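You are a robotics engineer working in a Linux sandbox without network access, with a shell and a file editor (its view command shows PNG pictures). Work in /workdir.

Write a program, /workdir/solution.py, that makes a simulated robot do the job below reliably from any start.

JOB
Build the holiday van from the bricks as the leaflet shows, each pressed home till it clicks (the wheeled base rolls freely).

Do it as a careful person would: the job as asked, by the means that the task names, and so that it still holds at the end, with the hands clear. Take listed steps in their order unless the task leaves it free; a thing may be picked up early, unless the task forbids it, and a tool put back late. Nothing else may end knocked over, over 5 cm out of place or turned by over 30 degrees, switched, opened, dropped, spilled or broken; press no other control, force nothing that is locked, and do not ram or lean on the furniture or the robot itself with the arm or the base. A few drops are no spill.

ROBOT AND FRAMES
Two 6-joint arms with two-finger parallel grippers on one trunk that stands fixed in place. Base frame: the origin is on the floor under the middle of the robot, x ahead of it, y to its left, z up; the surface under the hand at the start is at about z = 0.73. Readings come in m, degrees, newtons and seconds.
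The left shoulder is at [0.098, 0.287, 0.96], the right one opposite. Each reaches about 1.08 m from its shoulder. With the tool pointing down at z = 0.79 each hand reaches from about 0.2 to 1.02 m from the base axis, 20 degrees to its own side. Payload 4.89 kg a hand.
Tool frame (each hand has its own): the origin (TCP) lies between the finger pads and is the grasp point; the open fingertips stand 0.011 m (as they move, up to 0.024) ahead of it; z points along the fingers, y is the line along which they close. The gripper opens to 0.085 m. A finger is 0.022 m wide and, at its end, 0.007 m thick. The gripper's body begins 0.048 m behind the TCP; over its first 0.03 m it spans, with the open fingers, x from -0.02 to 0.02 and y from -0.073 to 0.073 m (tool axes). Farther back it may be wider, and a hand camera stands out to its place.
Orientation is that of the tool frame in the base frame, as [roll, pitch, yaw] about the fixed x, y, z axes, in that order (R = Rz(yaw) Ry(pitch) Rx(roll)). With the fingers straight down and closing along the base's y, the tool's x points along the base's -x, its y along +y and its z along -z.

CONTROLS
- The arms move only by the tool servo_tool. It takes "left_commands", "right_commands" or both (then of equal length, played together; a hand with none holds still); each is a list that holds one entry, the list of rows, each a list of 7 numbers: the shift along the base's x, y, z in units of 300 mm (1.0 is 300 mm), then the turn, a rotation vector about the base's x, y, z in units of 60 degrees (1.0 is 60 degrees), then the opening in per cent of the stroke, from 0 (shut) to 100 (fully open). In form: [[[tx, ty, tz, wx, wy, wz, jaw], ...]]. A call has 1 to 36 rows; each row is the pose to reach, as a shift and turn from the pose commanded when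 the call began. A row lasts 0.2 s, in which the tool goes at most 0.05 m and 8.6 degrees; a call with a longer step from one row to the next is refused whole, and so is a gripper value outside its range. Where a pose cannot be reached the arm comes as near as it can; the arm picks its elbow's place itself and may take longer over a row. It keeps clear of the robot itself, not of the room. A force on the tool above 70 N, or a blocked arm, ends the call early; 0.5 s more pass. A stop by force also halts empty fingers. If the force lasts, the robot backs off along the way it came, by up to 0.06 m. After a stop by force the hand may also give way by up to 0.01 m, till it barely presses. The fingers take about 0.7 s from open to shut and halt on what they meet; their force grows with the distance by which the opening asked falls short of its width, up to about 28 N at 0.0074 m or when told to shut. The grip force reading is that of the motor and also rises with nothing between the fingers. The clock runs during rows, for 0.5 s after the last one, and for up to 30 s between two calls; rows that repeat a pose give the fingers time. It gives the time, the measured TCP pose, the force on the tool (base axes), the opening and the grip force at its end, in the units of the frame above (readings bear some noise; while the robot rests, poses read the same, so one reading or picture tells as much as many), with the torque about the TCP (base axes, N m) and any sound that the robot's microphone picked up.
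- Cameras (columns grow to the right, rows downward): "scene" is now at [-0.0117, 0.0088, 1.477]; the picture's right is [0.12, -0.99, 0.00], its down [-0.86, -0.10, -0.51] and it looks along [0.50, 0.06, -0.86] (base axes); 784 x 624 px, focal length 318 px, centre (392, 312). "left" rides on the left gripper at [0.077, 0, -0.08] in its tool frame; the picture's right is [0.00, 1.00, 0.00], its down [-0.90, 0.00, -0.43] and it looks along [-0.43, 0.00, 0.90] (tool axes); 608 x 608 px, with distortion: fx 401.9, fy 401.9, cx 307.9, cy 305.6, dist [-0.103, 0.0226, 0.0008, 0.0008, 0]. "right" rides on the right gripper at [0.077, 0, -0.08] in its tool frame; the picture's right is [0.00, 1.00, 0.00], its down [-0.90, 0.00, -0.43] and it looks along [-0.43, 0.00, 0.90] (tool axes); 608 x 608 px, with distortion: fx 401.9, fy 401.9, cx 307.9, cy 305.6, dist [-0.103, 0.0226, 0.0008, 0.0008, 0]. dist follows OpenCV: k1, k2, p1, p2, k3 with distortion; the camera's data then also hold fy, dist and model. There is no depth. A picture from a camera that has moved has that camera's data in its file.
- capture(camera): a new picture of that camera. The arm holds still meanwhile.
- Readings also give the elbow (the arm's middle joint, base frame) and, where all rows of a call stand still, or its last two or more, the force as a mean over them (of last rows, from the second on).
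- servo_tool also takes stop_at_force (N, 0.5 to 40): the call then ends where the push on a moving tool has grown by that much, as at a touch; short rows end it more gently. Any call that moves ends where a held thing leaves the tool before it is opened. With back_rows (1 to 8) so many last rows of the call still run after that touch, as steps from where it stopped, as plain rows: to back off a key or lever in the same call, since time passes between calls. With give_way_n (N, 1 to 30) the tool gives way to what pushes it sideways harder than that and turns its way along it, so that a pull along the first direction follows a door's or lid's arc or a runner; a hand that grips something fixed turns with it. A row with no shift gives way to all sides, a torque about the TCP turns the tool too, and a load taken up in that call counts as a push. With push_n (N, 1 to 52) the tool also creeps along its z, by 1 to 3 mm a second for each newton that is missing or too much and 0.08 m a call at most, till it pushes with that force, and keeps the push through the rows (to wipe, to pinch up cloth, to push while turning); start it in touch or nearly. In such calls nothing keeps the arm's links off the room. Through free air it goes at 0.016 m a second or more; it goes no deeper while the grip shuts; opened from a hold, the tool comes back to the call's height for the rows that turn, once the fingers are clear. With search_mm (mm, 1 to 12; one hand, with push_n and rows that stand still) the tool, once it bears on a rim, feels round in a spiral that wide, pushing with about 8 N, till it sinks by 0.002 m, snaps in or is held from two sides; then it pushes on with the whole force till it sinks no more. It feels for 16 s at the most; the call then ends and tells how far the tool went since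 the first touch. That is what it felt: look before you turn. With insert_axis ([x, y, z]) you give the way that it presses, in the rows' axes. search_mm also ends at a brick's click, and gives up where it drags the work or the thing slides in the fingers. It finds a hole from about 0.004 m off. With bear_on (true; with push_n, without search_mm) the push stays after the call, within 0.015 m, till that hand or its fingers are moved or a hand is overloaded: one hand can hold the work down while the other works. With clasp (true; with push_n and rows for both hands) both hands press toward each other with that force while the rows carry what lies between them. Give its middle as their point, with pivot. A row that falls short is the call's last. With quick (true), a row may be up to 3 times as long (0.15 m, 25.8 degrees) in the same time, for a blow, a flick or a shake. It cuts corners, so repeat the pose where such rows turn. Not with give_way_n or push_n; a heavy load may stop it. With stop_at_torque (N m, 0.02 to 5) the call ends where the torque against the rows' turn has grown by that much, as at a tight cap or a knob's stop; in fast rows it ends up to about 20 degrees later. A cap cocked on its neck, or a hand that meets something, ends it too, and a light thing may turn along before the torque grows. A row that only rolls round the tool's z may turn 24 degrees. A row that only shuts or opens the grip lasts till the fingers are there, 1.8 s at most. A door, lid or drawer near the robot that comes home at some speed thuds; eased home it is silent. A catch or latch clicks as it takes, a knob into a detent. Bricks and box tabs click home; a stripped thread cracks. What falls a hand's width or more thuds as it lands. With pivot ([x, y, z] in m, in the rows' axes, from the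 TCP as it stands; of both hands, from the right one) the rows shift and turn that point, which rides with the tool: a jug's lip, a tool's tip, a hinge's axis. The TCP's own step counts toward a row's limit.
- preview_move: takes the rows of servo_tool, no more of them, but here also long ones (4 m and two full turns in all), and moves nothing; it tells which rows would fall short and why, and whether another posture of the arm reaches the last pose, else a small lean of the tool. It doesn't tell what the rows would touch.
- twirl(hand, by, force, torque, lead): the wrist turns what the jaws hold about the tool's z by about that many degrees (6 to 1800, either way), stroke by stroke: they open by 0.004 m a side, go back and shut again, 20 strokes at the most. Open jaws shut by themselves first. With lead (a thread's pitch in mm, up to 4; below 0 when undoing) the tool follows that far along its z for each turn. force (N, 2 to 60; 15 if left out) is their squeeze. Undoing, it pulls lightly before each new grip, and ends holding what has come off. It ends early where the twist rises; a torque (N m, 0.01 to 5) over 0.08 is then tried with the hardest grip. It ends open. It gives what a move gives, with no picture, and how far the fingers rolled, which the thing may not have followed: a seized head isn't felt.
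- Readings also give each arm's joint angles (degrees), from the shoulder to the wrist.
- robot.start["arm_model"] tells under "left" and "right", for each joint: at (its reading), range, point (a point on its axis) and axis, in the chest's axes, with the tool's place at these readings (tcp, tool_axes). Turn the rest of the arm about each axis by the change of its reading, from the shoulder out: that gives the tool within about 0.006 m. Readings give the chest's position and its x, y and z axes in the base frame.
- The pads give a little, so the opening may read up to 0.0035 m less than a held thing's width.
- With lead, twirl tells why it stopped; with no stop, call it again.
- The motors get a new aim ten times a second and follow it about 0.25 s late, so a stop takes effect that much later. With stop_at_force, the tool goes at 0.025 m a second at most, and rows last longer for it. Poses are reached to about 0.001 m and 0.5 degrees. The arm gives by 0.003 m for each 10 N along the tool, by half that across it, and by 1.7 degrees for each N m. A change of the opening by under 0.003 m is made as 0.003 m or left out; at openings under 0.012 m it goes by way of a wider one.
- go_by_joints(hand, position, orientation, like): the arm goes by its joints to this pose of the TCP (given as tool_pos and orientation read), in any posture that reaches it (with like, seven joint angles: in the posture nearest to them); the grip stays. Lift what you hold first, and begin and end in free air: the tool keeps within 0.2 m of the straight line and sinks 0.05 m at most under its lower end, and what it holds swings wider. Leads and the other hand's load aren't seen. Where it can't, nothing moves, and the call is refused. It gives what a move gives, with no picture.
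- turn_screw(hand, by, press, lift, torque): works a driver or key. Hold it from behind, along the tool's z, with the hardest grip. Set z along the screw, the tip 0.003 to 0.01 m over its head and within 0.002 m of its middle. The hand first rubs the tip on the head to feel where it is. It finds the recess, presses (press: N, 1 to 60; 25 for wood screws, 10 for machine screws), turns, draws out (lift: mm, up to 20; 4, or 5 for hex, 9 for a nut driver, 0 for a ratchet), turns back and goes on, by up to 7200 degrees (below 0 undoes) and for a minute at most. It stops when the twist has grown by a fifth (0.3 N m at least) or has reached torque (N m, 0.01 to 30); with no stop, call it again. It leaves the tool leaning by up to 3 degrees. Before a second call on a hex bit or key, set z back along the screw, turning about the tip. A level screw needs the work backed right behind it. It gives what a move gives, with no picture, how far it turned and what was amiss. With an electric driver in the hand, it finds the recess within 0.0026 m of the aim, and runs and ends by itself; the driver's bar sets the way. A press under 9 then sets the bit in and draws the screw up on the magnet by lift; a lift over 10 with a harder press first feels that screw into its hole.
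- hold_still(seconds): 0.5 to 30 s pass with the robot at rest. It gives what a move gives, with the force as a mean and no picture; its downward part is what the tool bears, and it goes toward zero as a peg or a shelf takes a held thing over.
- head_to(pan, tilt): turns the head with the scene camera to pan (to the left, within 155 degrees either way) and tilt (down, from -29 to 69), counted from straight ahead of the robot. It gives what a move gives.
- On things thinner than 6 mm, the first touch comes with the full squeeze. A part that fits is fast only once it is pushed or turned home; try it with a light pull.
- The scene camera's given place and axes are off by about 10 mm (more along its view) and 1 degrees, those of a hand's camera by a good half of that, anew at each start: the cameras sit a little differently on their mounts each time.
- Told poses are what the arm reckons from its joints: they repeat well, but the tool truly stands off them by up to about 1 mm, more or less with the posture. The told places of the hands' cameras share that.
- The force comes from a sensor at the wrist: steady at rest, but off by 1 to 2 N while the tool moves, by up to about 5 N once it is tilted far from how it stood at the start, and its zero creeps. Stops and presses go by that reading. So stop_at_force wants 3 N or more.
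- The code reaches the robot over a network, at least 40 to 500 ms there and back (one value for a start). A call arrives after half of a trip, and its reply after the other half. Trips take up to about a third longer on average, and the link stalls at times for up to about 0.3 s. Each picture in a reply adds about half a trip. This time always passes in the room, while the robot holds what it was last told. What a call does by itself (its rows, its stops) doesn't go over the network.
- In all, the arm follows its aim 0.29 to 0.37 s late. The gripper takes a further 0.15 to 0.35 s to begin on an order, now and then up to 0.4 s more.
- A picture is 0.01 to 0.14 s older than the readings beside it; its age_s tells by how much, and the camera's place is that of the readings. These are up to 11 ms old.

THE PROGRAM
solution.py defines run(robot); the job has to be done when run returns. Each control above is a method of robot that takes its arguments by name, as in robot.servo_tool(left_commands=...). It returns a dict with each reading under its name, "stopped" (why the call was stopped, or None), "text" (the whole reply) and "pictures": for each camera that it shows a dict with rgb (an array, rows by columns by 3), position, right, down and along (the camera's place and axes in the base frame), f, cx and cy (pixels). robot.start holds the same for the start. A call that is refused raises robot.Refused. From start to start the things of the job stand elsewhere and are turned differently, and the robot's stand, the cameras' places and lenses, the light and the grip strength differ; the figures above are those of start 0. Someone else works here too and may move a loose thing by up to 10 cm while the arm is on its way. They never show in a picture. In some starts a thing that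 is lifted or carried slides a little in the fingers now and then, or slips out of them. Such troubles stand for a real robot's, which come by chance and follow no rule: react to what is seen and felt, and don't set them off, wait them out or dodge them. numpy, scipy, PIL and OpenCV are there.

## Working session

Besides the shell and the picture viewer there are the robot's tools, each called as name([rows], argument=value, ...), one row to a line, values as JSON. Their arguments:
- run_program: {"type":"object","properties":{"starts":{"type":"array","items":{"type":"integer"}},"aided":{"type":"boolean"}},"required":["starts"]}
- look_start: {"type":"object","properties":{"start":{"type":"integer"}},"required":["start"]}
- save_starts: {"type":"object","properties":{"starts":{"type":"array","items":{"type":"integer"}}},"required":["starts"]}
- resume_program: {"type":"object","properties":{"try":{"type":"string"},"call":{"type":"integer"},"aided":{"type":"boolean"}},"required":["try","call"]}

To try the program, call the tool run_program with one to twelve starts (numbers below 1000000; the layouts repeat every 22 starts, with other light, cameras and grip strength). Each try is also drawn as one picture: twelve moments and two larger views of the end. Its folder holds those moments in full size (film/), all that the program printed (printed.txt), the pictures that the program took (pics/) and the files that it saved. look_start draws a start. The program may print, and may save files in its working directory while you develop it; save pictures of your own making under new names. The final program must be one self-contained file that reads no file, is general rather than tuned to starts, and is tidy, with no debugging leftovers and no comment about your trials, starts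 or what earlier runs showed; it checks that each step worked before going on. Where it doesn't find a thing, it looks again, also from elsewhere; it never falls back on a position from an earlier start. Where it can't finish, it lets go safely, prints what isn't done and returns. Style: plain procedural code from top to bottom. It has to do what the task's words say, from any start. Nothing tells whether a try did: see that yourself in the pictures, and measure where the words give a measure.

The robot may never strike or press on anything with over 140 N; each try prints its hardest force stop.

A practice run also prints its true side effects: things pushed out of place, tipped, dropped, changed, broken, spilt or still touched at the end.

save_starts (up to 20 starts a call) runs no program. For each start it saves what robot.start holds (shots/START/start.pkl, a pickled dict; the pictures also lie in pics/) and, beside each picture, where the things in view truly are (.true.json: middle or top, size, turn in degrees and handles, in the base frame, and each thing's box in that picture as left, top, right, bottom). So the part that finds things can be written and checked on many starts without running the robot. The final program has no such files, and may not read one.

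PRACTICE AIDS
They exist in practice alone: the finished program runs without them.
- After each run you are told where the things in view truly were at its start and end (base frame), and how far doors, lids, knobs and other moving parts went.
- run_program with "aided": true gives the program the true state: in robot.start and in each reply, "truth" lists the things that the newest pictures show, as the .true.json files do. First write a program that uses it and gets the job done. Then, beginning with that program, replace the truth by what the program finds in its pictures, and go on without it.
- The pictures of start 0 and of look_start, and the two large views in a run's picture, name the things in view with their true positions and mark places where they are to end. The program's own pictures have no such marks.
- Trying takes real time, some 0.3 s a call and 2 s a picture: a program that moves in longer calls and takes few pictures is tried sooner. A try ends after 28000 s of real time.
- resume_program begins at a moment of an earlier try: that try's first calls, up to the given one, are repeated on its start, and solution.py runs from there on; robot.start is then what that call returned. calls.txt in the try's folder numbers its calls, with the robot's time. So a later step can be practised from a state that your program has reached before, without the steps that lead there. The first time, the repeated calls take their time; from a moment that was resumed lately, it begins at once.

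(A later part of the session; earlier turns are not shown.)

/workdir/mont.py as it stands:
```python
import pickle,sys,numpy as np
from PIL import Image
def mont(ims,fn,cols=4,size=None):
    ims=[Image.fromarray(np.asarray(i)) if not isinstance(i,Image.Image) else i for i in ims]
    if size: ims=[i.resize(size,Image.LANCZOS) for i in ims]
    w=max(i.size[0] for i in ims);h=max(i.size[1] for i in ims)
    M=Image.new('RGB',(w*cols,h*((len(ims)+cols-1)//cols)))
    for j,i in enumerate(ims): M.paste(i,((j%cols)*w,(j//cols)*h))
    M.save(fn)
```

```bash
mkdir -p /workdir/src; cd /workdir/src; cat > a_geom.py <<'E'
"""Builds the holiday van of the leaflet from loose bricks, with two arms.

The bricks are found by fitting their edge models to the pictures of the hand
cameras. Each is set upright if need be, taken, lined up with the van in one
picture that shows both, and pressed home till it clicks.
"""
import itertools

import cv2
import numpy as np
from scipy.optimize import least_squares
from scipy.spatial.transform import Rotation

MM = 0.001
UP = np.array([0.0, 0.0, 1.0])
HANDS = ("left", "right")

TABLE_Z = 0.730
BOARD_Z = 0.742
BOARD_HALF = np.array([0.17, 0.40])

PITCH = 16 * MM
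LAYER = 19.2 * MM
PLATE = 6.4 * MM
STUD = 4.3 * MM
DECK = 31.9 * MM
PLAY = 0.15 * MM

# Studs along x and y, body height and colour. A part's origin is the middle of
# its underside; on the van its x points ahead and the fingers close along its y.
KINDS = {
    "brick": (2, 4, LAYER, "blue"),
    "slope": (2, 4, LAYER, "blue"),
    "windscreen": (1, 4, 2 * LAYER, "white"),
    "window": (3, 1, 2 * LAYER, "white"),
    "plate": (3, 4, PLATE, "white"),
    "red": (2, 2, LAYER, "red"),
    "yellow": (2, 2, LAYER, "yellow"),
    "green": (2, 2, LAYER, "green"),
    "base": (8, 4, DECK, "dark"),
}

# The leaflet: its step, the part, its middle in studs from the middle of the
# base (ahead, left) and its height over the deck.
LEAFLET = [
    (2, "brick", -1, 0, 0),
    (2, "brick", -3, 0, 0),
    (3, "brick", 1, 0, 0),
    (3, "slope", 3, 0, 0),
    (4, "windscreen", 1.5, 0, LAYER),
    (4, "brick", -3, 0, LAYER),
    (5, "window", -0.5, 1.5, LAYER),
    (5, "window", -0.5, -1.5, LAYER),
    (6, "brick", -3, 0, 2 * LAYER),
    (7, "plate", -2.5, 0, 3 * LAYER),
    (7, "plate", 0.5, 0, 3 * LAYER),
    (8, "yellow", -1, 0, 3 * LAYER + PLATE),
    (8, "red", -3, 0, 3 * LAYER + PLATE),
    (8, "green", 1, 0, 3 * LAYER + PLATE),
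]


# ---------------------------------------------------------------- poses

def frame(rotation=None, place=(0, 0, 0)):
    pose = np.eye(4)
    if rotation is not None:
        pose[:3, :3] = rotation
    pose[:3, 3] = place
    return pose


def turn(axis, degrees):
    axis = np.eye(3)["xyz".index(axis)] if isinstance(axis, str) else unit(axis)
    return cv2.Rodrigues(axis * np.radians(degrees))[0]


def unit(vector):
    vector = np.asarray(vector, float)
    return vector / np.maximum(np.linalg.norm(vector, axis=-1, keepdims=True), 1e-12)


def carry(pose, points):
    return np.asarray(points) @ pose[:3, :3].T + pose[:3, 3]


def inverse(pose):
    return frame(pose[:3, :3].T, -pose[:3, :3].T @ pose[:3, 3])


def shifted(pose, by):
    return frame(pose[:3, :3], pose[:3, 3] + by)


def rotvec(rotation):
    return Rotation.from_matrix(rotation).as_rotvec()


def nudged(pose, step, centre):
    """The pose after a shift step[:3] and a turn step[3:] about the centre."""
    spin = cv2.Rodrigues(np.asarray(step[3:], float))[0]
    return frame(spin @ pose[:3, :3], centre + spin @ (pose[:3, 3] - centre) + step[:3])


def angle(a, b):
    return np.degrees(np.arccos(np.clip(unit(a) @ unit(b), -1, 1)))


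def heading(pose):
    return np.degrees(np.arctan2(pose[1, 0], pose[0, 0]))


def least_turn(a, b):
    """The smallest rotation that takes the direction a to b."""
    return turn(np.cross(a, b), angle(a, b))


DOWN = np.diag([-1.0, 1.0, -1.0])


# ---------------------------------------------------------------- part models

# An edge sample: place, direction, the two faces' normals, type, weighted length.
CONVEX, CONCAVE, SMOOTH = 0, 1, 2


def line_edge(a, b, normal1, normal2, sort=CONVEX, trust=1.0):
    a, b = np.array(a, float), np.array(b, float)
    length = np.linalg.norm(b - a)
    count = max(2, round(length / (1.5 * MM)))
    places = a + np.outer((np.arange(count) + 0.5) / count, b - a)
    rest = np.r_[unit(b - a), normal1, normal2, sort, trust * length / count]
    return np.c_[places, np.tile(rest, (count, 1))]


def ring_edge(centre, radius, facing, outward, sort=CONVEX, trust=1.0):
    count = max(12, round(2 * np.pi * radius / (1.8 * MM)))
    arc = np.arange(count) * 2 * np.pi / count
    out = np.c_[np.cos(arc), np.sin(arc), 0 * arc]
    rest = np.tile([sort, trust * 2 * np.pi * radius / count], (count, 1))
    return np.c_[centre + radius * out, np.cross(UP, out), np.tile(facing * UP, (count, 1)), outward * out, rest]


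def moved_edges(edges, pose):
    turned = edges[:, :12].reshape(-1, 4, 3) @ pose[:3, :3].T
    turned[:, 0] += pose[:3, 3]
    return np.c_[turned.reshape(-1, 12), edges[:, 12:]]


def prism(outline, half, hollow=False):
    """Edges and bounding planes of an anticlockwise (x, z) outline drawn out along y."""
    corners = np.insert(np.array(outline, float), 1, 0, axis=1)
    side = np.array([0.0, 1.0, 0.0])
    normals = unit(np.cross(side, np.roll(corners, -1, 0) - corners))
    faces = -normals if hollow else normals
    edges = []
    for i, corner in enumerate(corners):
        edges.append(line_edge(corner - half * side, corner + half * side, faces[i - 1], faces[i],
                               CONCAVE if hollow else CONVEX, 0.3 if hollow else 1.0))
        for end in (-side, side):
            edges.append(line_edge(corner + half * end, corners[(i + 1) % len(corners)] + half * end,
                                   faces[i], end, CONVEX, 0.7 if hollow else 1.0))
    planes = np.r_[np.c_[normals, (normals * corners).sum(1)], [[0, 1, 0, half], [0, -1, 0, half]]]
    return np.vstack(edges), np.resize(planes, (10, 4))


def rectangle(x0, x1, z0, z1):
    return [(x0, z0), (x1, z0), (x1, z1), (x0, z1)]


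def block(low, high):
    """The bounding planes of a box."""
    return np.resize(np.c_[np.r_[np.eye(3), -np.eye(3)], np.r_[high, -np.array(low)]], (10, 4))


def post(x, y, z0, z1, radius):
    """The bounding planes of an eight-sided post inside an upright cylinder."""
    arc = np.arange(8) * np.pi / 4
    sides = np.c_[np.cos(arc), np.sin(arc), 0 * arc, 0.92 * radius + x * np.cos(arc) + y * np.sin(arc)]
    return np.r_[sides, [[0, 0, 1, z1], [0, 0, -1, -z0]]]


def moved_solids(solids, pose):
    normals = solids[..., :3] @ pose[:3, :3].T
    return np.concatenate([normals, (solids[..., 3] + normals @ pose[:3, 3])[..., None]], -1)


def cylinder_edges(radius, z0, z1, trust=1.0):
    edges = [ring_edge(z0 * UP, radius, -1, 1, trust=trust), ring_edge(z1 * UP, radius, 1, 1, trust=trust)]
    for degrees in range(0, 360, 10):
        out, before, after = (turn("z", degrees + d)[:, 0] for d in (0, -5, 5))
        edges.append(line_edge(radius * out + z0 * UP, radius * out + z1 * UP, before, after, SMOOTH, trust))
    return np.vstack(edges)


def build_model(kind):
    nx, ny, height, _ = KINDS[kind]
    hx, hy = nx * PITCH / 2 - PLAY, ny * PITCH / 2 - PLAY
    if kind == "green":
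        edges, solids = [cylinder_edges(hx, 0, height)], [post(0, 0, 0, height, hx)]
    elif kind in ("window", "windscreen"):
        wide, thin = max(hx, hy), min(hx, hy)
        x, z0, z1 = wide - 5 * MM, 7 * MM, height - 5 * MM
        bars = [block((a, -thin, c), (b, thin, d)) for a, b, c, d in
                ((-wide, wide, 0, z0), (-wide, wide, z1, height), (-wide, -x, 0, height), (x, wide, 0, height))]
        rims = np.r_[prism(rectangle(-wide, wide, 0, height), thin)[0], prism(rectangle(-x, x, z0, z1), thin, True)[0]]
        facing = frame(turn("z", 90 if hy > hx else 0))
        edges, solids = [moved_edges(rims, facing)], list(moved_solids(np.array(bars), facing))
    else:
        outline = rectangle(-hx, hx, height - PLATE if kind == "base" else 0, height)
        if kind == "slope":
            outline = [(-hx, 0), (hx, 0), (hx, 3.4 * MM), (0, height), (-hx, height)]
        body = prism(outline, hy)
        edges, solids = [body[0]], [body[1]]
    if kind == "base":
        for x, y in itertools.product((-49 * MM, 49 * MM), (-39.5 * MM, 39.5 * MM)):
            hub = frame(turn("x", 90), (x, y, 14 * MM))
            edges.append(moved_edges(cylinder_edges(14 * MM, -5.5 * MM, 5.5 * MM, 0.3), hub))
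            solids.append(moved_solids(post(0, 0, -5.5 * MM, 5.5 * MM, 14 * MM), hub))
    bodies = len(solids)
    for i, j in itertools.product(range(1 if kind == "slope" else nx), range(ny)):
        foot = np.array([(i - (nx - 1) / 2) * PITCH, (j - (ny - 1) / 2) * PITCH, height])
        edges += [ring_edge(foot + STUD * UP, 3.0 * MM, 1, -1, trust=0.7),
                  ring_edge(foot + 0.9 * STUD * UP, 4.7 * MM, 1, 1, trust=0.35),
                  ring_edge(foot, 4.7 * MM, 1, 1, CONCAVE, 0.35)]
        solids.append(post(foot[0], foot[1], height, height + 0.9 * STUD, 4.7 * MM))
    low, high = np.array([-hx, -hy, 0]), np.array([hx, hy, height + STUD])
    if kind == "base":
        low[1], high[1] = -45 * MM, 45 * MM
    return {"edges": np.vstack(edges), "solids": np.array(solids), "bodies": bodies, "low": low, "high": high,
            "middle": np.array([0, 0, high[2] / 2]), "corners": np.array(list(itertools.product(*zip(low, high))))}


MODELS = {kind: build_model(kind) for kind in KINDS}


def hidden(points, eye, solids):
    """Which of the points have one of the convex solids between them and the eye."""
    start = (solids[..., 3, None] - 0.1 * MM - solids[..., :3] @ points.T).astype(np.float32)
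    rate = (solids[..., :3] @ (eye - points).T).astype(np.float32)
    rate[np.abs(rate) < 1e-9] = 1e-9
    cross = start / rate
    enter = np.where(rate < 0, cross, 0).max(1)
    leave = np.where(rate > 0, cross, 1).min(1)
    return (np.maximum(enter, 0) < np.minimum(leave, 1)).any(0)


def facing_edges(edges, eye):
    ray = eye - edges[:, :3]
    front1, front2 = (edges[:, 6:9] * ray).sum(1) > 0, (edges[:, 9:12] * ray).sum(1) > 0
    return np.choose(edges[:, 12].astype(int), [front1 | front2, front1 & front2, front1 ^ front2])


def tip_reach(opening):
    """How far the fingertips stand ahead of the TCP at this opening."""
    return np.interp(opening, np.array([0, 16, 32, 47, 64, 75, 85.3]) * MM,
                     np.array([24, 24.4, 23.5, 21.4, 18, 14.7, 10.9]) * MM)


def gripper_boxes(opening):
    """The gripper as boxes (low, high) in the tool frame, the two pads first."""
    half, tip = opening / 2 / MM, tip_reach(opening) / MM
    boxes = []
    for wide, y0, y1, z0, z1 in ((11, half, half + 7.5, tip - 38, tip),
                                 (7.5, half + 7.5, half + 13.5, tip - 38, tip - 6),
                                 (19.5, half, half + 16, tip - 56, tip - 37),
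                                 (15, half, half + 33, tip - 62, tip - 43),
                                 (19.5, 0.6 * half, 74, -92, tip - 56)):
        boxes += [((-wide, y0, z0), (wide, y1, z1)), ((-wide, -y1, z0), (wide, -y0, z1))]
    boxes += [((-20, -42, -100), (20, 42, -48)), ((-56, -38, -240), (38, 38, -82)), ((65, -15, -117), (101, 15, -82))]
    return np.array(boxes, float) * MM
E
cat > b_vision.py <<'E'


# ---------------------------------------------------------------- pictures

def make_view(picture, tool=None, opening=None, fix=None):
    """A picture with its camera's pose, its gradients and what the own fingers hide."""
    axes = Rotation.from_matrix(np.array([picture["right"], picture["down"], picture["along"]]).T).as_matrix()
    told = frame(axes, picture["position"])
    rgb = np.asarray(picture["rgb"])[..., :3].astype(np.float32)
    soft = cv2.GaussianBlur(rgb, (0, 0), 0.6)
    view = {"rgb": rgb, "told": told, "camera": told if fix is None else told @ fix, "tool": tool,
            "focal": np.array([picture["f"], picture.get("fy", picture["f"])]),
            "centre": np.array([picture["cx"], picture["cy"]]), "dist": picture.get("dist", np.zeros(5)),
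            "dx": cv2.Scharr(soft, -1, 1, 0) / 32, "dy": cv2.Scharr(soft, -1, 0, 1) / 32,
            "light": cv2.GaussianBlur(rgb.mean(2), (0, 0), 2) + 30, "fingers": np.zeros((0, 10, 4))}
    if tool is not None:
        view["fingers"] = moved_solids(np.array([block(*box) for box in gripper_boxes(opening)[:11]]), tool)
    return view


def project(view, points):
    local = (points - view["camera"][:3, 3]) @ view["camera"][:3, :3]
    depth = np.maximum(local[..., 2], 0.005)
    x, y = local[..., 0] / depth, local[..., 1] / depth
    k1, k2, p1, p2, k3 = view["dist"]
    r2 = np.minimum(x * x + y * y, 2.0)
    scale = 1 + r2 * (k1 + r2 * (k2 + r2 * k3))
    bent = np.stack([x * scale + 2 * p1 * x * y + p2 * (r2 + 2 * x * x),
                     y * scale + p1 * (r2 + 2 * y * y) + 2 * p2 * x * y], -1)
    return bent * view["focal"] + view["centre"]


def in_picture(view, pixels, margin=3):
    size = np.array(view["rgb"].shape[1::-1])
    return ((pixels > margin) & (pixels < size - 1 - margin)).all(-1)


def sample(image, pixels, how=cv2.INTER_LINEAR):
    return cv2.remap(image, pixels.astype(np.float32), None, how, borderMode=cv2.BORDER_REPLICATE)


def visible_edges(view, model, pose, blockers=()):
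    """The model's edge samples that this view should show, and their share of all that face it."""
    eye = view["camera"][:3, 3]
    local_eye = carry(inverse(pose), eye)
    edges = model["edges"][facing_edges(model["edges"], local_eye)]
    edges = edges[~hidden(edges[:, :3], local_eye, model["solids"])]
    points = carry(pose, edges[:, :3])
    keep = in_picture(view, project(view, points))
    others = np.concatenate([view["fingers"], *blockers])
    if len(others):
        keep &= ~hidden(points, eye, others)
    return edges[keep], keep.mean()


def match_edges(view, edges, pose, reach):
    """Seeks each edge sample along its normal in the picture.

    Gives the samples' places, the pixels that they move per metre, the offsets
    found, the edges' strengths (0 to 1) and their weights.
    """
    points = carry(pose, edges[:, :3])
    pixels = project(view, points)
    slope = np.stack([project(view, points + 1e-5 * axis) - pixels for axis in np.eye(3)], -1) / 1e-5
    along = np.einsum("nij,nj->ni", slope, edges[:, 3:6] @ pose[:3, :3].T)
    weight = edges[:, 13] * np.linalg.norm(along, axis=1)
    normal = unit(along[:, ::-1] * [1, -1])
    steps = np.arange(-reach - 0.5, reach + 0.75, 0.5)
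    line = pixels[:, None] + steps[:, None] * normal[:, None]
    dx, dy = sample(view["dx"], line, cv2.INTER_CUBIC), sample(view["dy"], line, cv2.INTER_CUBIC)
    nx, ny = normal[:, 0, None, None], normal[:, 1, None, None]
    across = np.linalg.norm(dx * nx + dy * ny, axis=2)
    slant = np.linalg.norm(dy * nx - dx * ny, axis=2)
    contrast = np.maximum(across - slant, 0)[:, 1:-1] / sample(view["light"], pixels[:, None])
    peak = (across[:, 1:-1] >= across[:, :-2]) & (across[:, 1:-1] > across[:, 2:])
    strength = peak * contrast ** 2 / (contrast ** 2 + 0.03 ** 2)
    best = (strength * contrast ** 0.25 * np.exp(-0.7 * (steps[1:-1] / reach) ** 2)).argmax(1)
    rows = np.arange(len(best))
    before, top, after = (across[rows, best + i] for i in range(3))
    offset = steps[best + 1] + 0.25 * np.clip((after - before) / np.maximum(2 * top - before - after, 1e-6), -1, 1)
    return points, np.einsum("ni,nij->nj", normal, slope), offset, strength[rows, best], weight


def fit(views, model, pose, reaches=(4, 3, 3, 2, 2, 1.5, 1.5), blockers=(), level=False):
    """Fits the model's edges to the views, upright if level.

    Gives the pose, the share of its edges that are there (support), the length
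    of edge that it explains (gain) and how much of it is in view (shown).
    """
    damping = np.diag([2e4, 2e4, 2e4] + [1e12 if level else 30] * 2 + [30])
    failed = {"pose": pose, "support": 0.0, "gain": 0.0, "shown": 0.0}
    for index, reach in enumerate(reaches):
        if index % 4 == 0:
            seen = [(view, *visible_edges(view, model, pose, blockers)) for view in views]
            seen = [entry for entry in seen if len(entry[1]) > 20]
            if not seen:
                return failed
        found = [match_edges(view, edges, pose, reach) for view, edges, _ in seen]
        points, slope, offset, strength, weight = (np.concatenate(column) for column in zip(*found))
        centre = points.mean(0)
        rows = np.c_[slope, np.cross(points - centre, slope)]
        step = np.zeros(6)
        for _ in range(4):
            trust = weight * strength / (1 + ((offset - rows @ step) / (0.3 * reach)) ** 2) ** 2
            step = np.linalg.solve(rows.T @ (rows * trust[:, None]) + damping, rows.T @ (trust * offset))
        pose = nudged(pose, step, centre)
    agrees = strength * np.exp(-0.5 * ((offset - rows @ step) / 0.6) ** 2)
    length = weight / np.linalg.norm(slope, axis=1) / MM
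    return {"pose": pose, "support": float(agrees @ weight / weight.sum()),
            "gain": float((agrees - 0.3) @ length) / len(seen), "shown": max(share for *_, share in seen)}


def slide_fit(view, model, pose, radius, blockers=(), level=False):
    """Slides the model over the picture by up to radius (m), then fits it at the best few places."""
    edges, _ = visible_edges(view, model, pose, blockers)
    if len(edges) < 20:
        return fit([view], model, pose, blockers=blockers)
    edges = edges[::1 + len(edges) // 400]
    points = carry(pose, edges[:, :3])
    ticks = np.arange(-radius, radius + 1e-9, 0.6 * MM)
    ray = unit(points.mean(0) - view["camera"][:3, 3])
    first = unit(np.cross(ray, view["camera"][:3, 1]))
    shifts = ticks[:, None, None] * first + ticks[None, :, None] * np.cross(ray, first)
    pixels = project(view, points)
    normal = unit((project(view, points + 1e-5 * edges[:, 3:6] @ pose[:3, :3].T) - pixels)[:, ::-1] * [1, -1])
    tried = project(view, points + shifts.reshape(-1, 1, 3))
    across = sample(view["dx"], tried) * normal[:, 0, None] + sample(view["dy"], tried) * normal[:, 1, None]
    contrast = np.linalg.norm(across, axis=2) / sample(view["light"], tried)
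    score = ((contrast / (contrast + 0.05)) @ edges[:, 13]).reshape(len(ticks), -1).astype(np.float32)
    score[score < cv2.dilate(score, np.ones((5, 5)))] = 0
    best = [i for i in np.argsort(-score.ravel())[:3] if score.flat[i] > 0.8 * score.max()]
    fits = [fit([view], model, shifted(pose, shifts.reshape(-1, 3)[i]), blockers=blockers, level=level) for i in best]
    return max(fits, key=lambda result: result["support"])
E
cd ..; cat > vis.py <<'E'
import glob,pickle
for f in sorted(glob.glob('/workdir/src/[a-z]_*.py')): exec(compile(open(f).read(),f,'exec'))
np.set_printoptions(precision=2,suppress=True,linewidth=170)
from mont import mont
def tool_of(r,h): return frame(Rotation.from_euler('xyz',r[h+'_orientation'],degrees=True).as_matrix(),r[h+'_tool_pos'])
def view_of(x,fix=None):
    h=x['hand']
    if h=='scene': return make_view(x['pic'])
    return make_view(x['pic'],tool_of(x['r'],h),x['r'][h+'_opening'],fix)
def things_of(x):
    t=x['truth']; t=t['things'] if isinstance(t,dict) else t
    return [a for a in t if 'size' in a]
NAMES={'blue two-by-four brick':('brick',-90),'blue two-by-four sloped brick':('slope',0),'white one-by-four window frame':('windscreen',-90),'white one-by-three window frame':('window',0),'white three-by-four building plate':('plate',-90),'red two-by-two brick':('red',0),'yellow two-by-two brick':('yellow',0),'green round brick':('green',0),'dark grey wheeled base':('base',0)}
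def true_pose(t):
    k,d=NAMES[t['name']]
    return k,frame(turn('z',t['yaw']+d),[t['centre'][0],t['centre'][1],t['foot_top_z'][0]])
def draw(view,items,zoom=4,pad=15,gamma=0.8,blockers=()):
    P=[project(view,carry(p,visible_edges(view,m,p,blockers)[0][:,:3])) for m,p in items]
    A=np.vstack(P); lo=np.maximum(A.min(0)-pad,0).astype(int); hi=(A.max(0)+pad).astype(int)
    im=(255*(view['rgb'][lo[1]:hi[1],lo[0]:hi[0]]/255)**gamma).astype(np.uint8)
    im=cv2.resize(im,None,fx=zoom,fy=zoom,interpolation=cv2.INTER_CUBIC)
    for i,p in enumerate(P):
        for q in (p-lo+0.5)*zoom-0.5: cv2.circle(im,tuple(np.round(q*8).astype(int)),8 if zoom>2 else 4,[(0,255,0),(255,0,255),(255,255,0)][i%3],-1,cv2.LINE_AA,3)
    return im
E
cat > t1.py <<'E'
from vis import *
import time
d=pickle.load(open('runs/009_start1/data.pkl','rb'))['data']
ims=[]
for x in d:
    if x['tag']=='base': t=[t for t in things_of(x) if 'base' in t['name']][0]
    elif isinstance(x['tag'],dict) and x['tag']['tilt']==0: t=x['tag']
    else: continue
    k,p=true_pose(t); v=view_of(x); t0=time.time()
    r=slide_fit(v,MODELS[k],p,8*MM); r=fit([v],MODELS[k],r['pose'])
    print(x['hand'],k,(r['pose'][:3,3]-p[:3,3])*1000,np.degrees(rotvec(r['pose'][:3,:3]@p[:3,:3].T)),'%.2f %.0f %.2f  %.2fs'%(r['support'],r['gain'],r['shown'],time.time()-t0))
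    if k in('slope','windscreen','window','green','base') : ims.append((k,draw(v,[(MODELS[k],r['pose'])],4 if k!='base' else 2)))
ims=[i for k,i in ims if k!='base']+[i for k,i in ims if k=='base'][3:4]
mont(ims,'pics/a.png',2)
E
python3 t1.py
```

```text
left base [-0.64 -4.16  2.14] [-0.06 -0.79  0.13] 0.37 102 1.00  0.22s
left base [ 2.77 -0.15  1.29] [ 2.44 -0.3   0.06] 0.42 150 1.00  0.19s
left base [-1.54 -0.3   1.25] [ 0.46 -2.52  0.57] 0.32 12 1.00  0.22s
left base [-5.02 -3.65  3.61] [0.14 2.53 0.25] 0.38 82 1.00  0.17s
left base [-0.34 -2.53  3.46] [-1.83  0.95 -0.23] 0.35 64 1.00  0.13s
left brick [ 2.58 -2.98  4.93] [ 0.58 -0.29 -0.44] 0.82 248 1.00  0.05s
left window [-3.14 -2.01  5.9 ] [-0.49 -0.32  0.43] 0.85 131 1.00  0.04s
left window [ 1.08 -3.55  5.96] [ 0.4  -0.33 -0.29] 0.85 130 1.00  0.04s
left plate [-1.32 -4.07  6.16] [-0.1  -0.56 -0.48] 0.71 249 1.00  0.06s
left yellow [-1.46 -3.94  4.81] [-0.11 -0.33  0.21] 0.82 142 1.00  0.04s
right base [-2.08  0.37 -0.31] [ 0.13 -0.42  0.47] 0.61 461 1.00  0.14s
right base [-1.34 -1.9  -0.44] [0.6  0.2  0.42] 0.68 528 1.00  0.15s
right base [ 0.01  1.65 -0.19] [-0.71 -0.01  0.38] 0.63 455 1.00  0.14s
right base [-1.58  0.56 -1.38] [ 0.1  -0.81  0.52] 0.66 466 1.00  0.14s
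right base [-2.32  0.24 -0.26] [ 0.09 -0.35  0.21] 0.63 471 1.00  0.14s
right brick [-1.16  1.55 -0.97] [-0.25 -0.67 -0.18] 0.79 235 1.00  0.05s
right slope [-1.1   1.07 -1.21] [-0.86 -0.58 -0.58] 0.64 148 1.00  0.06s
right windscreen [-2.04 -0.01 -0.78] [ 0.08 -0.46  0.5 ] 0.80 226 1.00  0.05s
right brick [-1.4   1.16 -1.31] [-0.38 -0.01  0.12] 0.78 231 1.00  0.05s
right plate [-1.21  1.5  -0.36] [-0.52 -0.32 -0.12] 0.81 314 1.00  0.09s
right red [-1.53 -1.18 -1.68] [ 0.36 -0.04  0.22] 0.85 152 1.00  0.04s
right green [-1.1  -0.07 -3.66] [-0.03  0.23  0.38] 0.60 75 1.00  0.04s
```

View /workdir/pics/a.png

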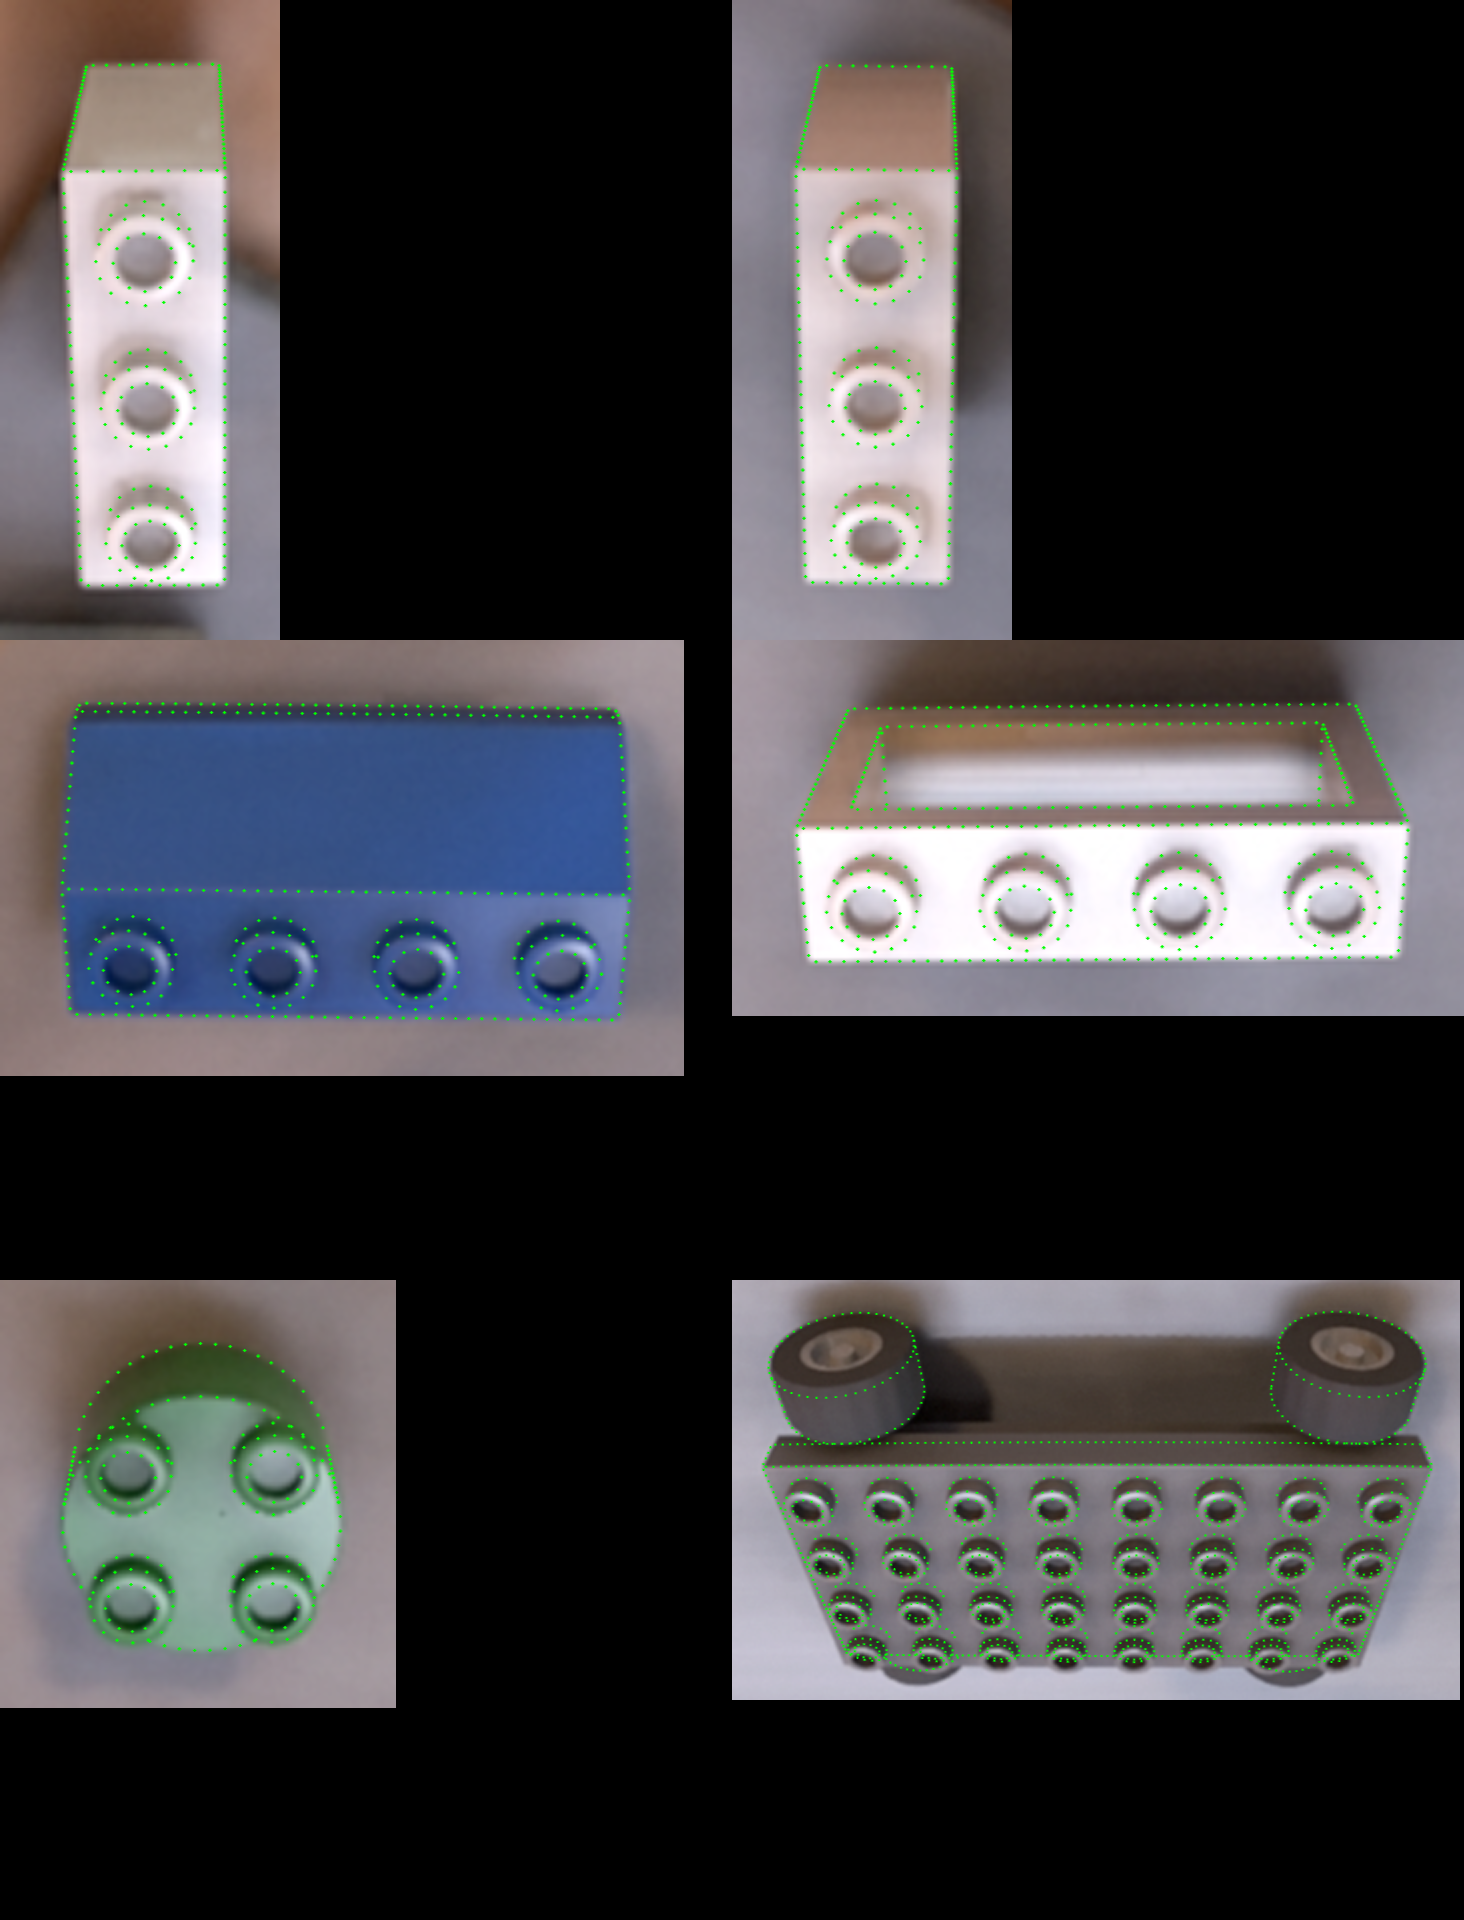

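```bash
cd /workdir; python3 - <<'E'
s=open('src/b_vision.py').read()
i=s.index('def slide_fit')
s=s[:i]+'''def slide_fit(view, model, pose, radius, depths=(0,), blockers=(), level=False):
    """Slides the model over the picture by up to radius (m), then fits it at the best few places."""
    edges, _ = visible_edges(view, model, pose, blockers)
    if len(edges) < 20:
        return fit([view], model, pose, blockers=blockers)
    edges = edges[::1 + len(edges) // 400]
    points = carry(pose, edges[:, :3])
    ray = unit(points.mean(0) - view["camera"][:3, 3])
    first = unit(np.cross(ray, view["camera"][:3, 1]))
    ticks = np.arange(-radius, radius + 1e-9, 0.6 * MM)
    plane = (ticks[:, None, None] * first + ticks[None, :, None] * np.cross(ray, first)).reshape(-1, 3)
    pixels = project(view, points)
    normal = unit((project(view, points + 1e-5 * edges[:, 3:6] @ pose[:3, :3].T) - pixels)[:, ::-1] * [1, -1])
    peaks = []
    for depth in depths:
        shifts = plane + depth * ray
        tried = project(view, points + shifts[:, None])
        across = sample(view["dx"], tried) * normal[:, 0, None] + sample(view["dy"], tried) * normal[:, 1, None]
        contrast = np.linalg.norm(across, axis=2) / sample(view["light"], tried)
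        score = ((contrast / (contrast + 0.05)) @ edges[:, 13]).reshape(len(ticks), -1).astype(np.float32)
        peaks += [(score.flat[i], shifts[i]) for i in np.flatnonzero(score >= cv2.dilate(score, np.ones((5, 5))))]
    peaks.sort(key=lambda peak: -peak[0])
    fits = [fit([view], model, shifted(pose, shift), blockers=blockers, level=level)
            for score, shift in peaks[:3] if score >= 0.85 * peaks[0][0]]
    return max(fits, key=lambda result: result["support"])
'''
open('src/b_vision.py','w').write(s)
s=open('src/a_geom.py').read()
s=s.replace('(hx, 3.4 * MM)','(hx, 5.0 * MM)').replace('height - PLATE if','height - 8.0 * MM if')
open('src/a_geom.py','w').write(s)
E
cat > t2.py <<'E'
from vis import *
import vis
items=[]
for f in sorted(glob.glob('runs/009_*/data.pkl')):
  for x in pickle.load(open(f,'rb'))['data']:
    if x['tag']=='base': t=[t for t in things_of(x) if 'base' in t['name']][0]
    elif isinstance(x['tag'],dict) and x['tag']['tilt']==0: t=x['tag']
    else: continue
    k,p=true_pose(t); v=view_of(x)
    r=slide_fit(v,MODELS[k],p,9*MM,np.arange(-8,9,4)*MM)
    items.append((k,v,r['pose'],r['support']))
for k in KINDS: print(k,np.sort([s for kk,_,_,s in items if kk==k])[:6],np.mean([s for kk,_,_,s in items if kk==k]))
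src=open('src/a_geom.py').read()
def trial(old,fmt,vals,kinds):
    assert old in src,old
    out=[]
    for val in vals:
        g={}; exec(src.replace(old,fmt%val),g)
        out.append(np.mean([fit([v],g['MODELS'][k],p,(1.5,1.5))['support'] for k,v,p,s in items if k in kinds and s>0.5]))
    print(old,kinds[:2],' '.join('%s:%.3f'%a for a in zip(vals,out)),flush=True)
C=['brick','red','yellow','plate','window','windscreen']
trial('PLAY = 0.15','PLAY = %s',(0,0.1,0.2,0.3),C)
trial('STUD = 4.3','STUD = %s',(3.8,4.1,4.3,4.6),C)
trial('UP, 3.0 * MM','UP, %s * MM',(2.7,2.9,3.1,3.3),C)
trial('0.9 * STUD * UP, 4.7','0.9 * STUD * UP, %s',(4.3,4.5,4.7,4.9),C)
trial('foot + 0.9 * STUD','foot + %s * STUD',(0.7,0.8,0.9,1.0),C)
trial('foot, 4.7','foot, %s',(4.5,4.7,4.9),C)
trial('(hx, 5.0 * MM)','(hx, %s * MM)',(4.5,5.0,5.5,6,6.5,7),['slope'])
trial('(0, height), (-hx','(%s * MM, height), (-hx',(-0.4,-0.2,0,0.2,0.4),['slope'])
W=['window','windscreen']
trial('wide - 5 * MM','wide - %s * MM',(4.2,4.5,4.8,5.1,5.4),W)
trial(', 7 * MM, height',', %s * MM, height',(6,6.5,7,7.5,8),W)
trial('height - 5 * MM','height - %s * MM',(4,4.5,5,5.5,6),W)
trial('height - 8.0 * MM if','height - %s * MM if',(7,7.5,8,8.5,9),['base'])
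E
python3 t2.py
```

```text
brick [0.68 0.71 0.72 0.76 0.76 0.76] 0.7863646246072341
slope [0.65 0.65 0.65 0.66 0.68 0.69] 0.6623421424097283
windscreen [0.71 0.71 0.73 0.74 0.77 0.78] 0.757348728936575
window [0.79 0.81 0.82 0.84 0.85 0.85] 0.8469181400304423
plate [0.71 0.71 0.77 0.78 0.79 0.79] 0.7985439151107049
red [0.8  0.81 0.81 0.81 0.84 0.85] 0.826287314430643
yellow [0.82 0.84 0.85 0.85 0.88] 0.846147536946076
green [0.6  0.69 0.7  0.72 0.72 0.73] 0.7025386698315261
base [0.32 0.37 0.39 0.39 0.42 0.59] 0.647719508102236
PLAY = 0.15 ['brick', 'red'] 0:0.776 0.1:0.797 0.2:0.806 0.3:0.801
STUD = 4.3 ['brick', 'red'] 3.8:0.782 4.1:0.799 4.3:0.803 4.6:0.798
UP, 3.0 * MM ['brick', 'red'] 2.7:0.784 2.9:0.810 3.1:0.782 3.3:0.724
0.9 * STUD * UP, 4.7 ['brick', 'red'] 4.3:0.806 4.5:0.812 4.7:0.803 4.9:0.783
foot + 0.9 * STUD ['brick', 'red'] 0.7:0.779 0.8:0.789 0.9:0.803 1.0:0.816
foot, 4.7 ['brick', 'red'] 4.5:0.796 4.7:0.803 4.9:0.796
(hx, 5.0 * MM) ['slope'] 4.5:0.641 5.0:0.662 5.5:0.702 6:0.750 6.5:0.778 7:0.782
(0, height), (-hx ['slope'] -0.4:0.672 -0.2:0.667 0:0.662 0.2:0.655 0.4:0.653
wide - 5 * MM ['window', 'windscreen'] 4.2:0.807 4.5:0.811 4.8:0.814 5.1:0.811 5.4:0.808
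, 7 * MM, height ['window', 'windscreen'] 6:0.816 6.5:0.817 7:0.813 7.5:0.805 8:0.799
height - 5 * MM ['window', 'windscreen'] 4:0.803 4.5:0.805 5:0.813 5.5:0.825 6:0.832
height - 8.0 * MM if ['base'] 7:0.660 7.5:0.661 8:0.665 8.5:0.673 9:0.681
```

```bash
cd /workdir; python3 - <<'E'
s=open('src/a_geom.py').read()
for a,b in (('PLAY = 0.15','PLAY = 0.2'),('UP, 3.0 * MM','UP, 2.9 * MM'),('foot + 0.9 * STUD * UP, 4.7','foot + STUD * UP, 4.5'),('(hx, 5.0 * MM)','(hx, 6.7 * MM)'),('wide - 5 * MM, 7 * MM, height - 5 * MM','wide - 4.8 * MM, 6.4 * MM, height - 6.4 * MM'),('height - 8.0 * MM if','height - 9.6 * MM if')):
    assert a in s; s=s.replace(a,b)
open('src/a_geom.py','w').write(s)
s=open('t2.py').read()
s=s[:s.index("C=['brick'")]+'''
C=['brick','red','yellow','plate','window','windscreen'];W=['window','windscreen']
trial('STUD = 4.3','STUD = %s',(4.1,4.3,4.5),C)
trial('STUD * UP, 4.5','STUD * UP, %s',(4.1,4.3,4.5,4.7),C)
trial('(hx, 6.7 * MM)','(hx, %s * MM)',(6.2,6.4,6.7,7,7.5),['slope'])
trial('(0, height), (-hx','(%s * MM, height), (-hx',(-0.4,-0.2,0,0.2),['slope'])
trial('height - 6.4 * MM','height - %s * MM',(5.8,6.1,6.4,6.8),W)
trial('height - 9.6 * MM if','height - %s * MM if',(9,9.6,10,10.5),['base'])
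trial('39.5 * MM','%s * MM',(39,39.5,40),['base']) if 0 else 0
mont([cv2.resize(draw(v,[(MODELS[k],p)],2),(500,400)) for k,v,p,s in items if s<0.5][:3],'pics/a.png',3)
'''
open('t2.py','w').write(s)
E
python3 t2.py
```

```text
brick [0.72 0.75 0.76 0.78 0.79 0.79] 0.8152285939022985
slope [0.77 0.78 0.79 0.82 0.82 0.82] 0.8001692127651143
windscreen [0.79 0.81 0.83 0.84 0.86 0.86] 0.83986306084499
window [0.82 0.84 0.85 0.85 0.86 0.87] 0.8663651390588991
plate [0.74 0.76 0.8  0.82 0.82 0.83] 0.8298168903067655
red [0.83 0.83 0.84 0.86 0.86 0.87] 0.8526589971685876
yellow [0.86 0.87 0.88 0.88 0.89] 0.8751433237284125
green [0.64 0.7  0.73 0.74 0.74 0.75] 0.7247813769708805
base [0.34 0.35 0.43 0.47 0.63 0.64] 0.712443882286099
STUD = 4.3 ['brick', 'red'] 4.1:0.836 4.3:0.836 4.5:0.829
STUD * UP, 4.5 ['brick', 'red'] 4.1:0.798 4.3:0.818 4.5:0.836 4.7:0.833
(hx, 6.7 * MM) ['slope'] 6.2:0.771 6.4:0.785 6.7:0.799 7:0.802 7.5:0.784
(0, height), (-hx ['slope'] -0.4:0.807 -0.2:0.810 0:0.799 0.2:0.785
height - 6.4 * MM ['window', 'windscreen'] 5.8:0.858 6.1:0.860 6.4:0.856 6.8:0.847
height - 9.6 * MM if ['base'] 9:0.712 9.6:0.729 10:0.731 10.5:0.722
```

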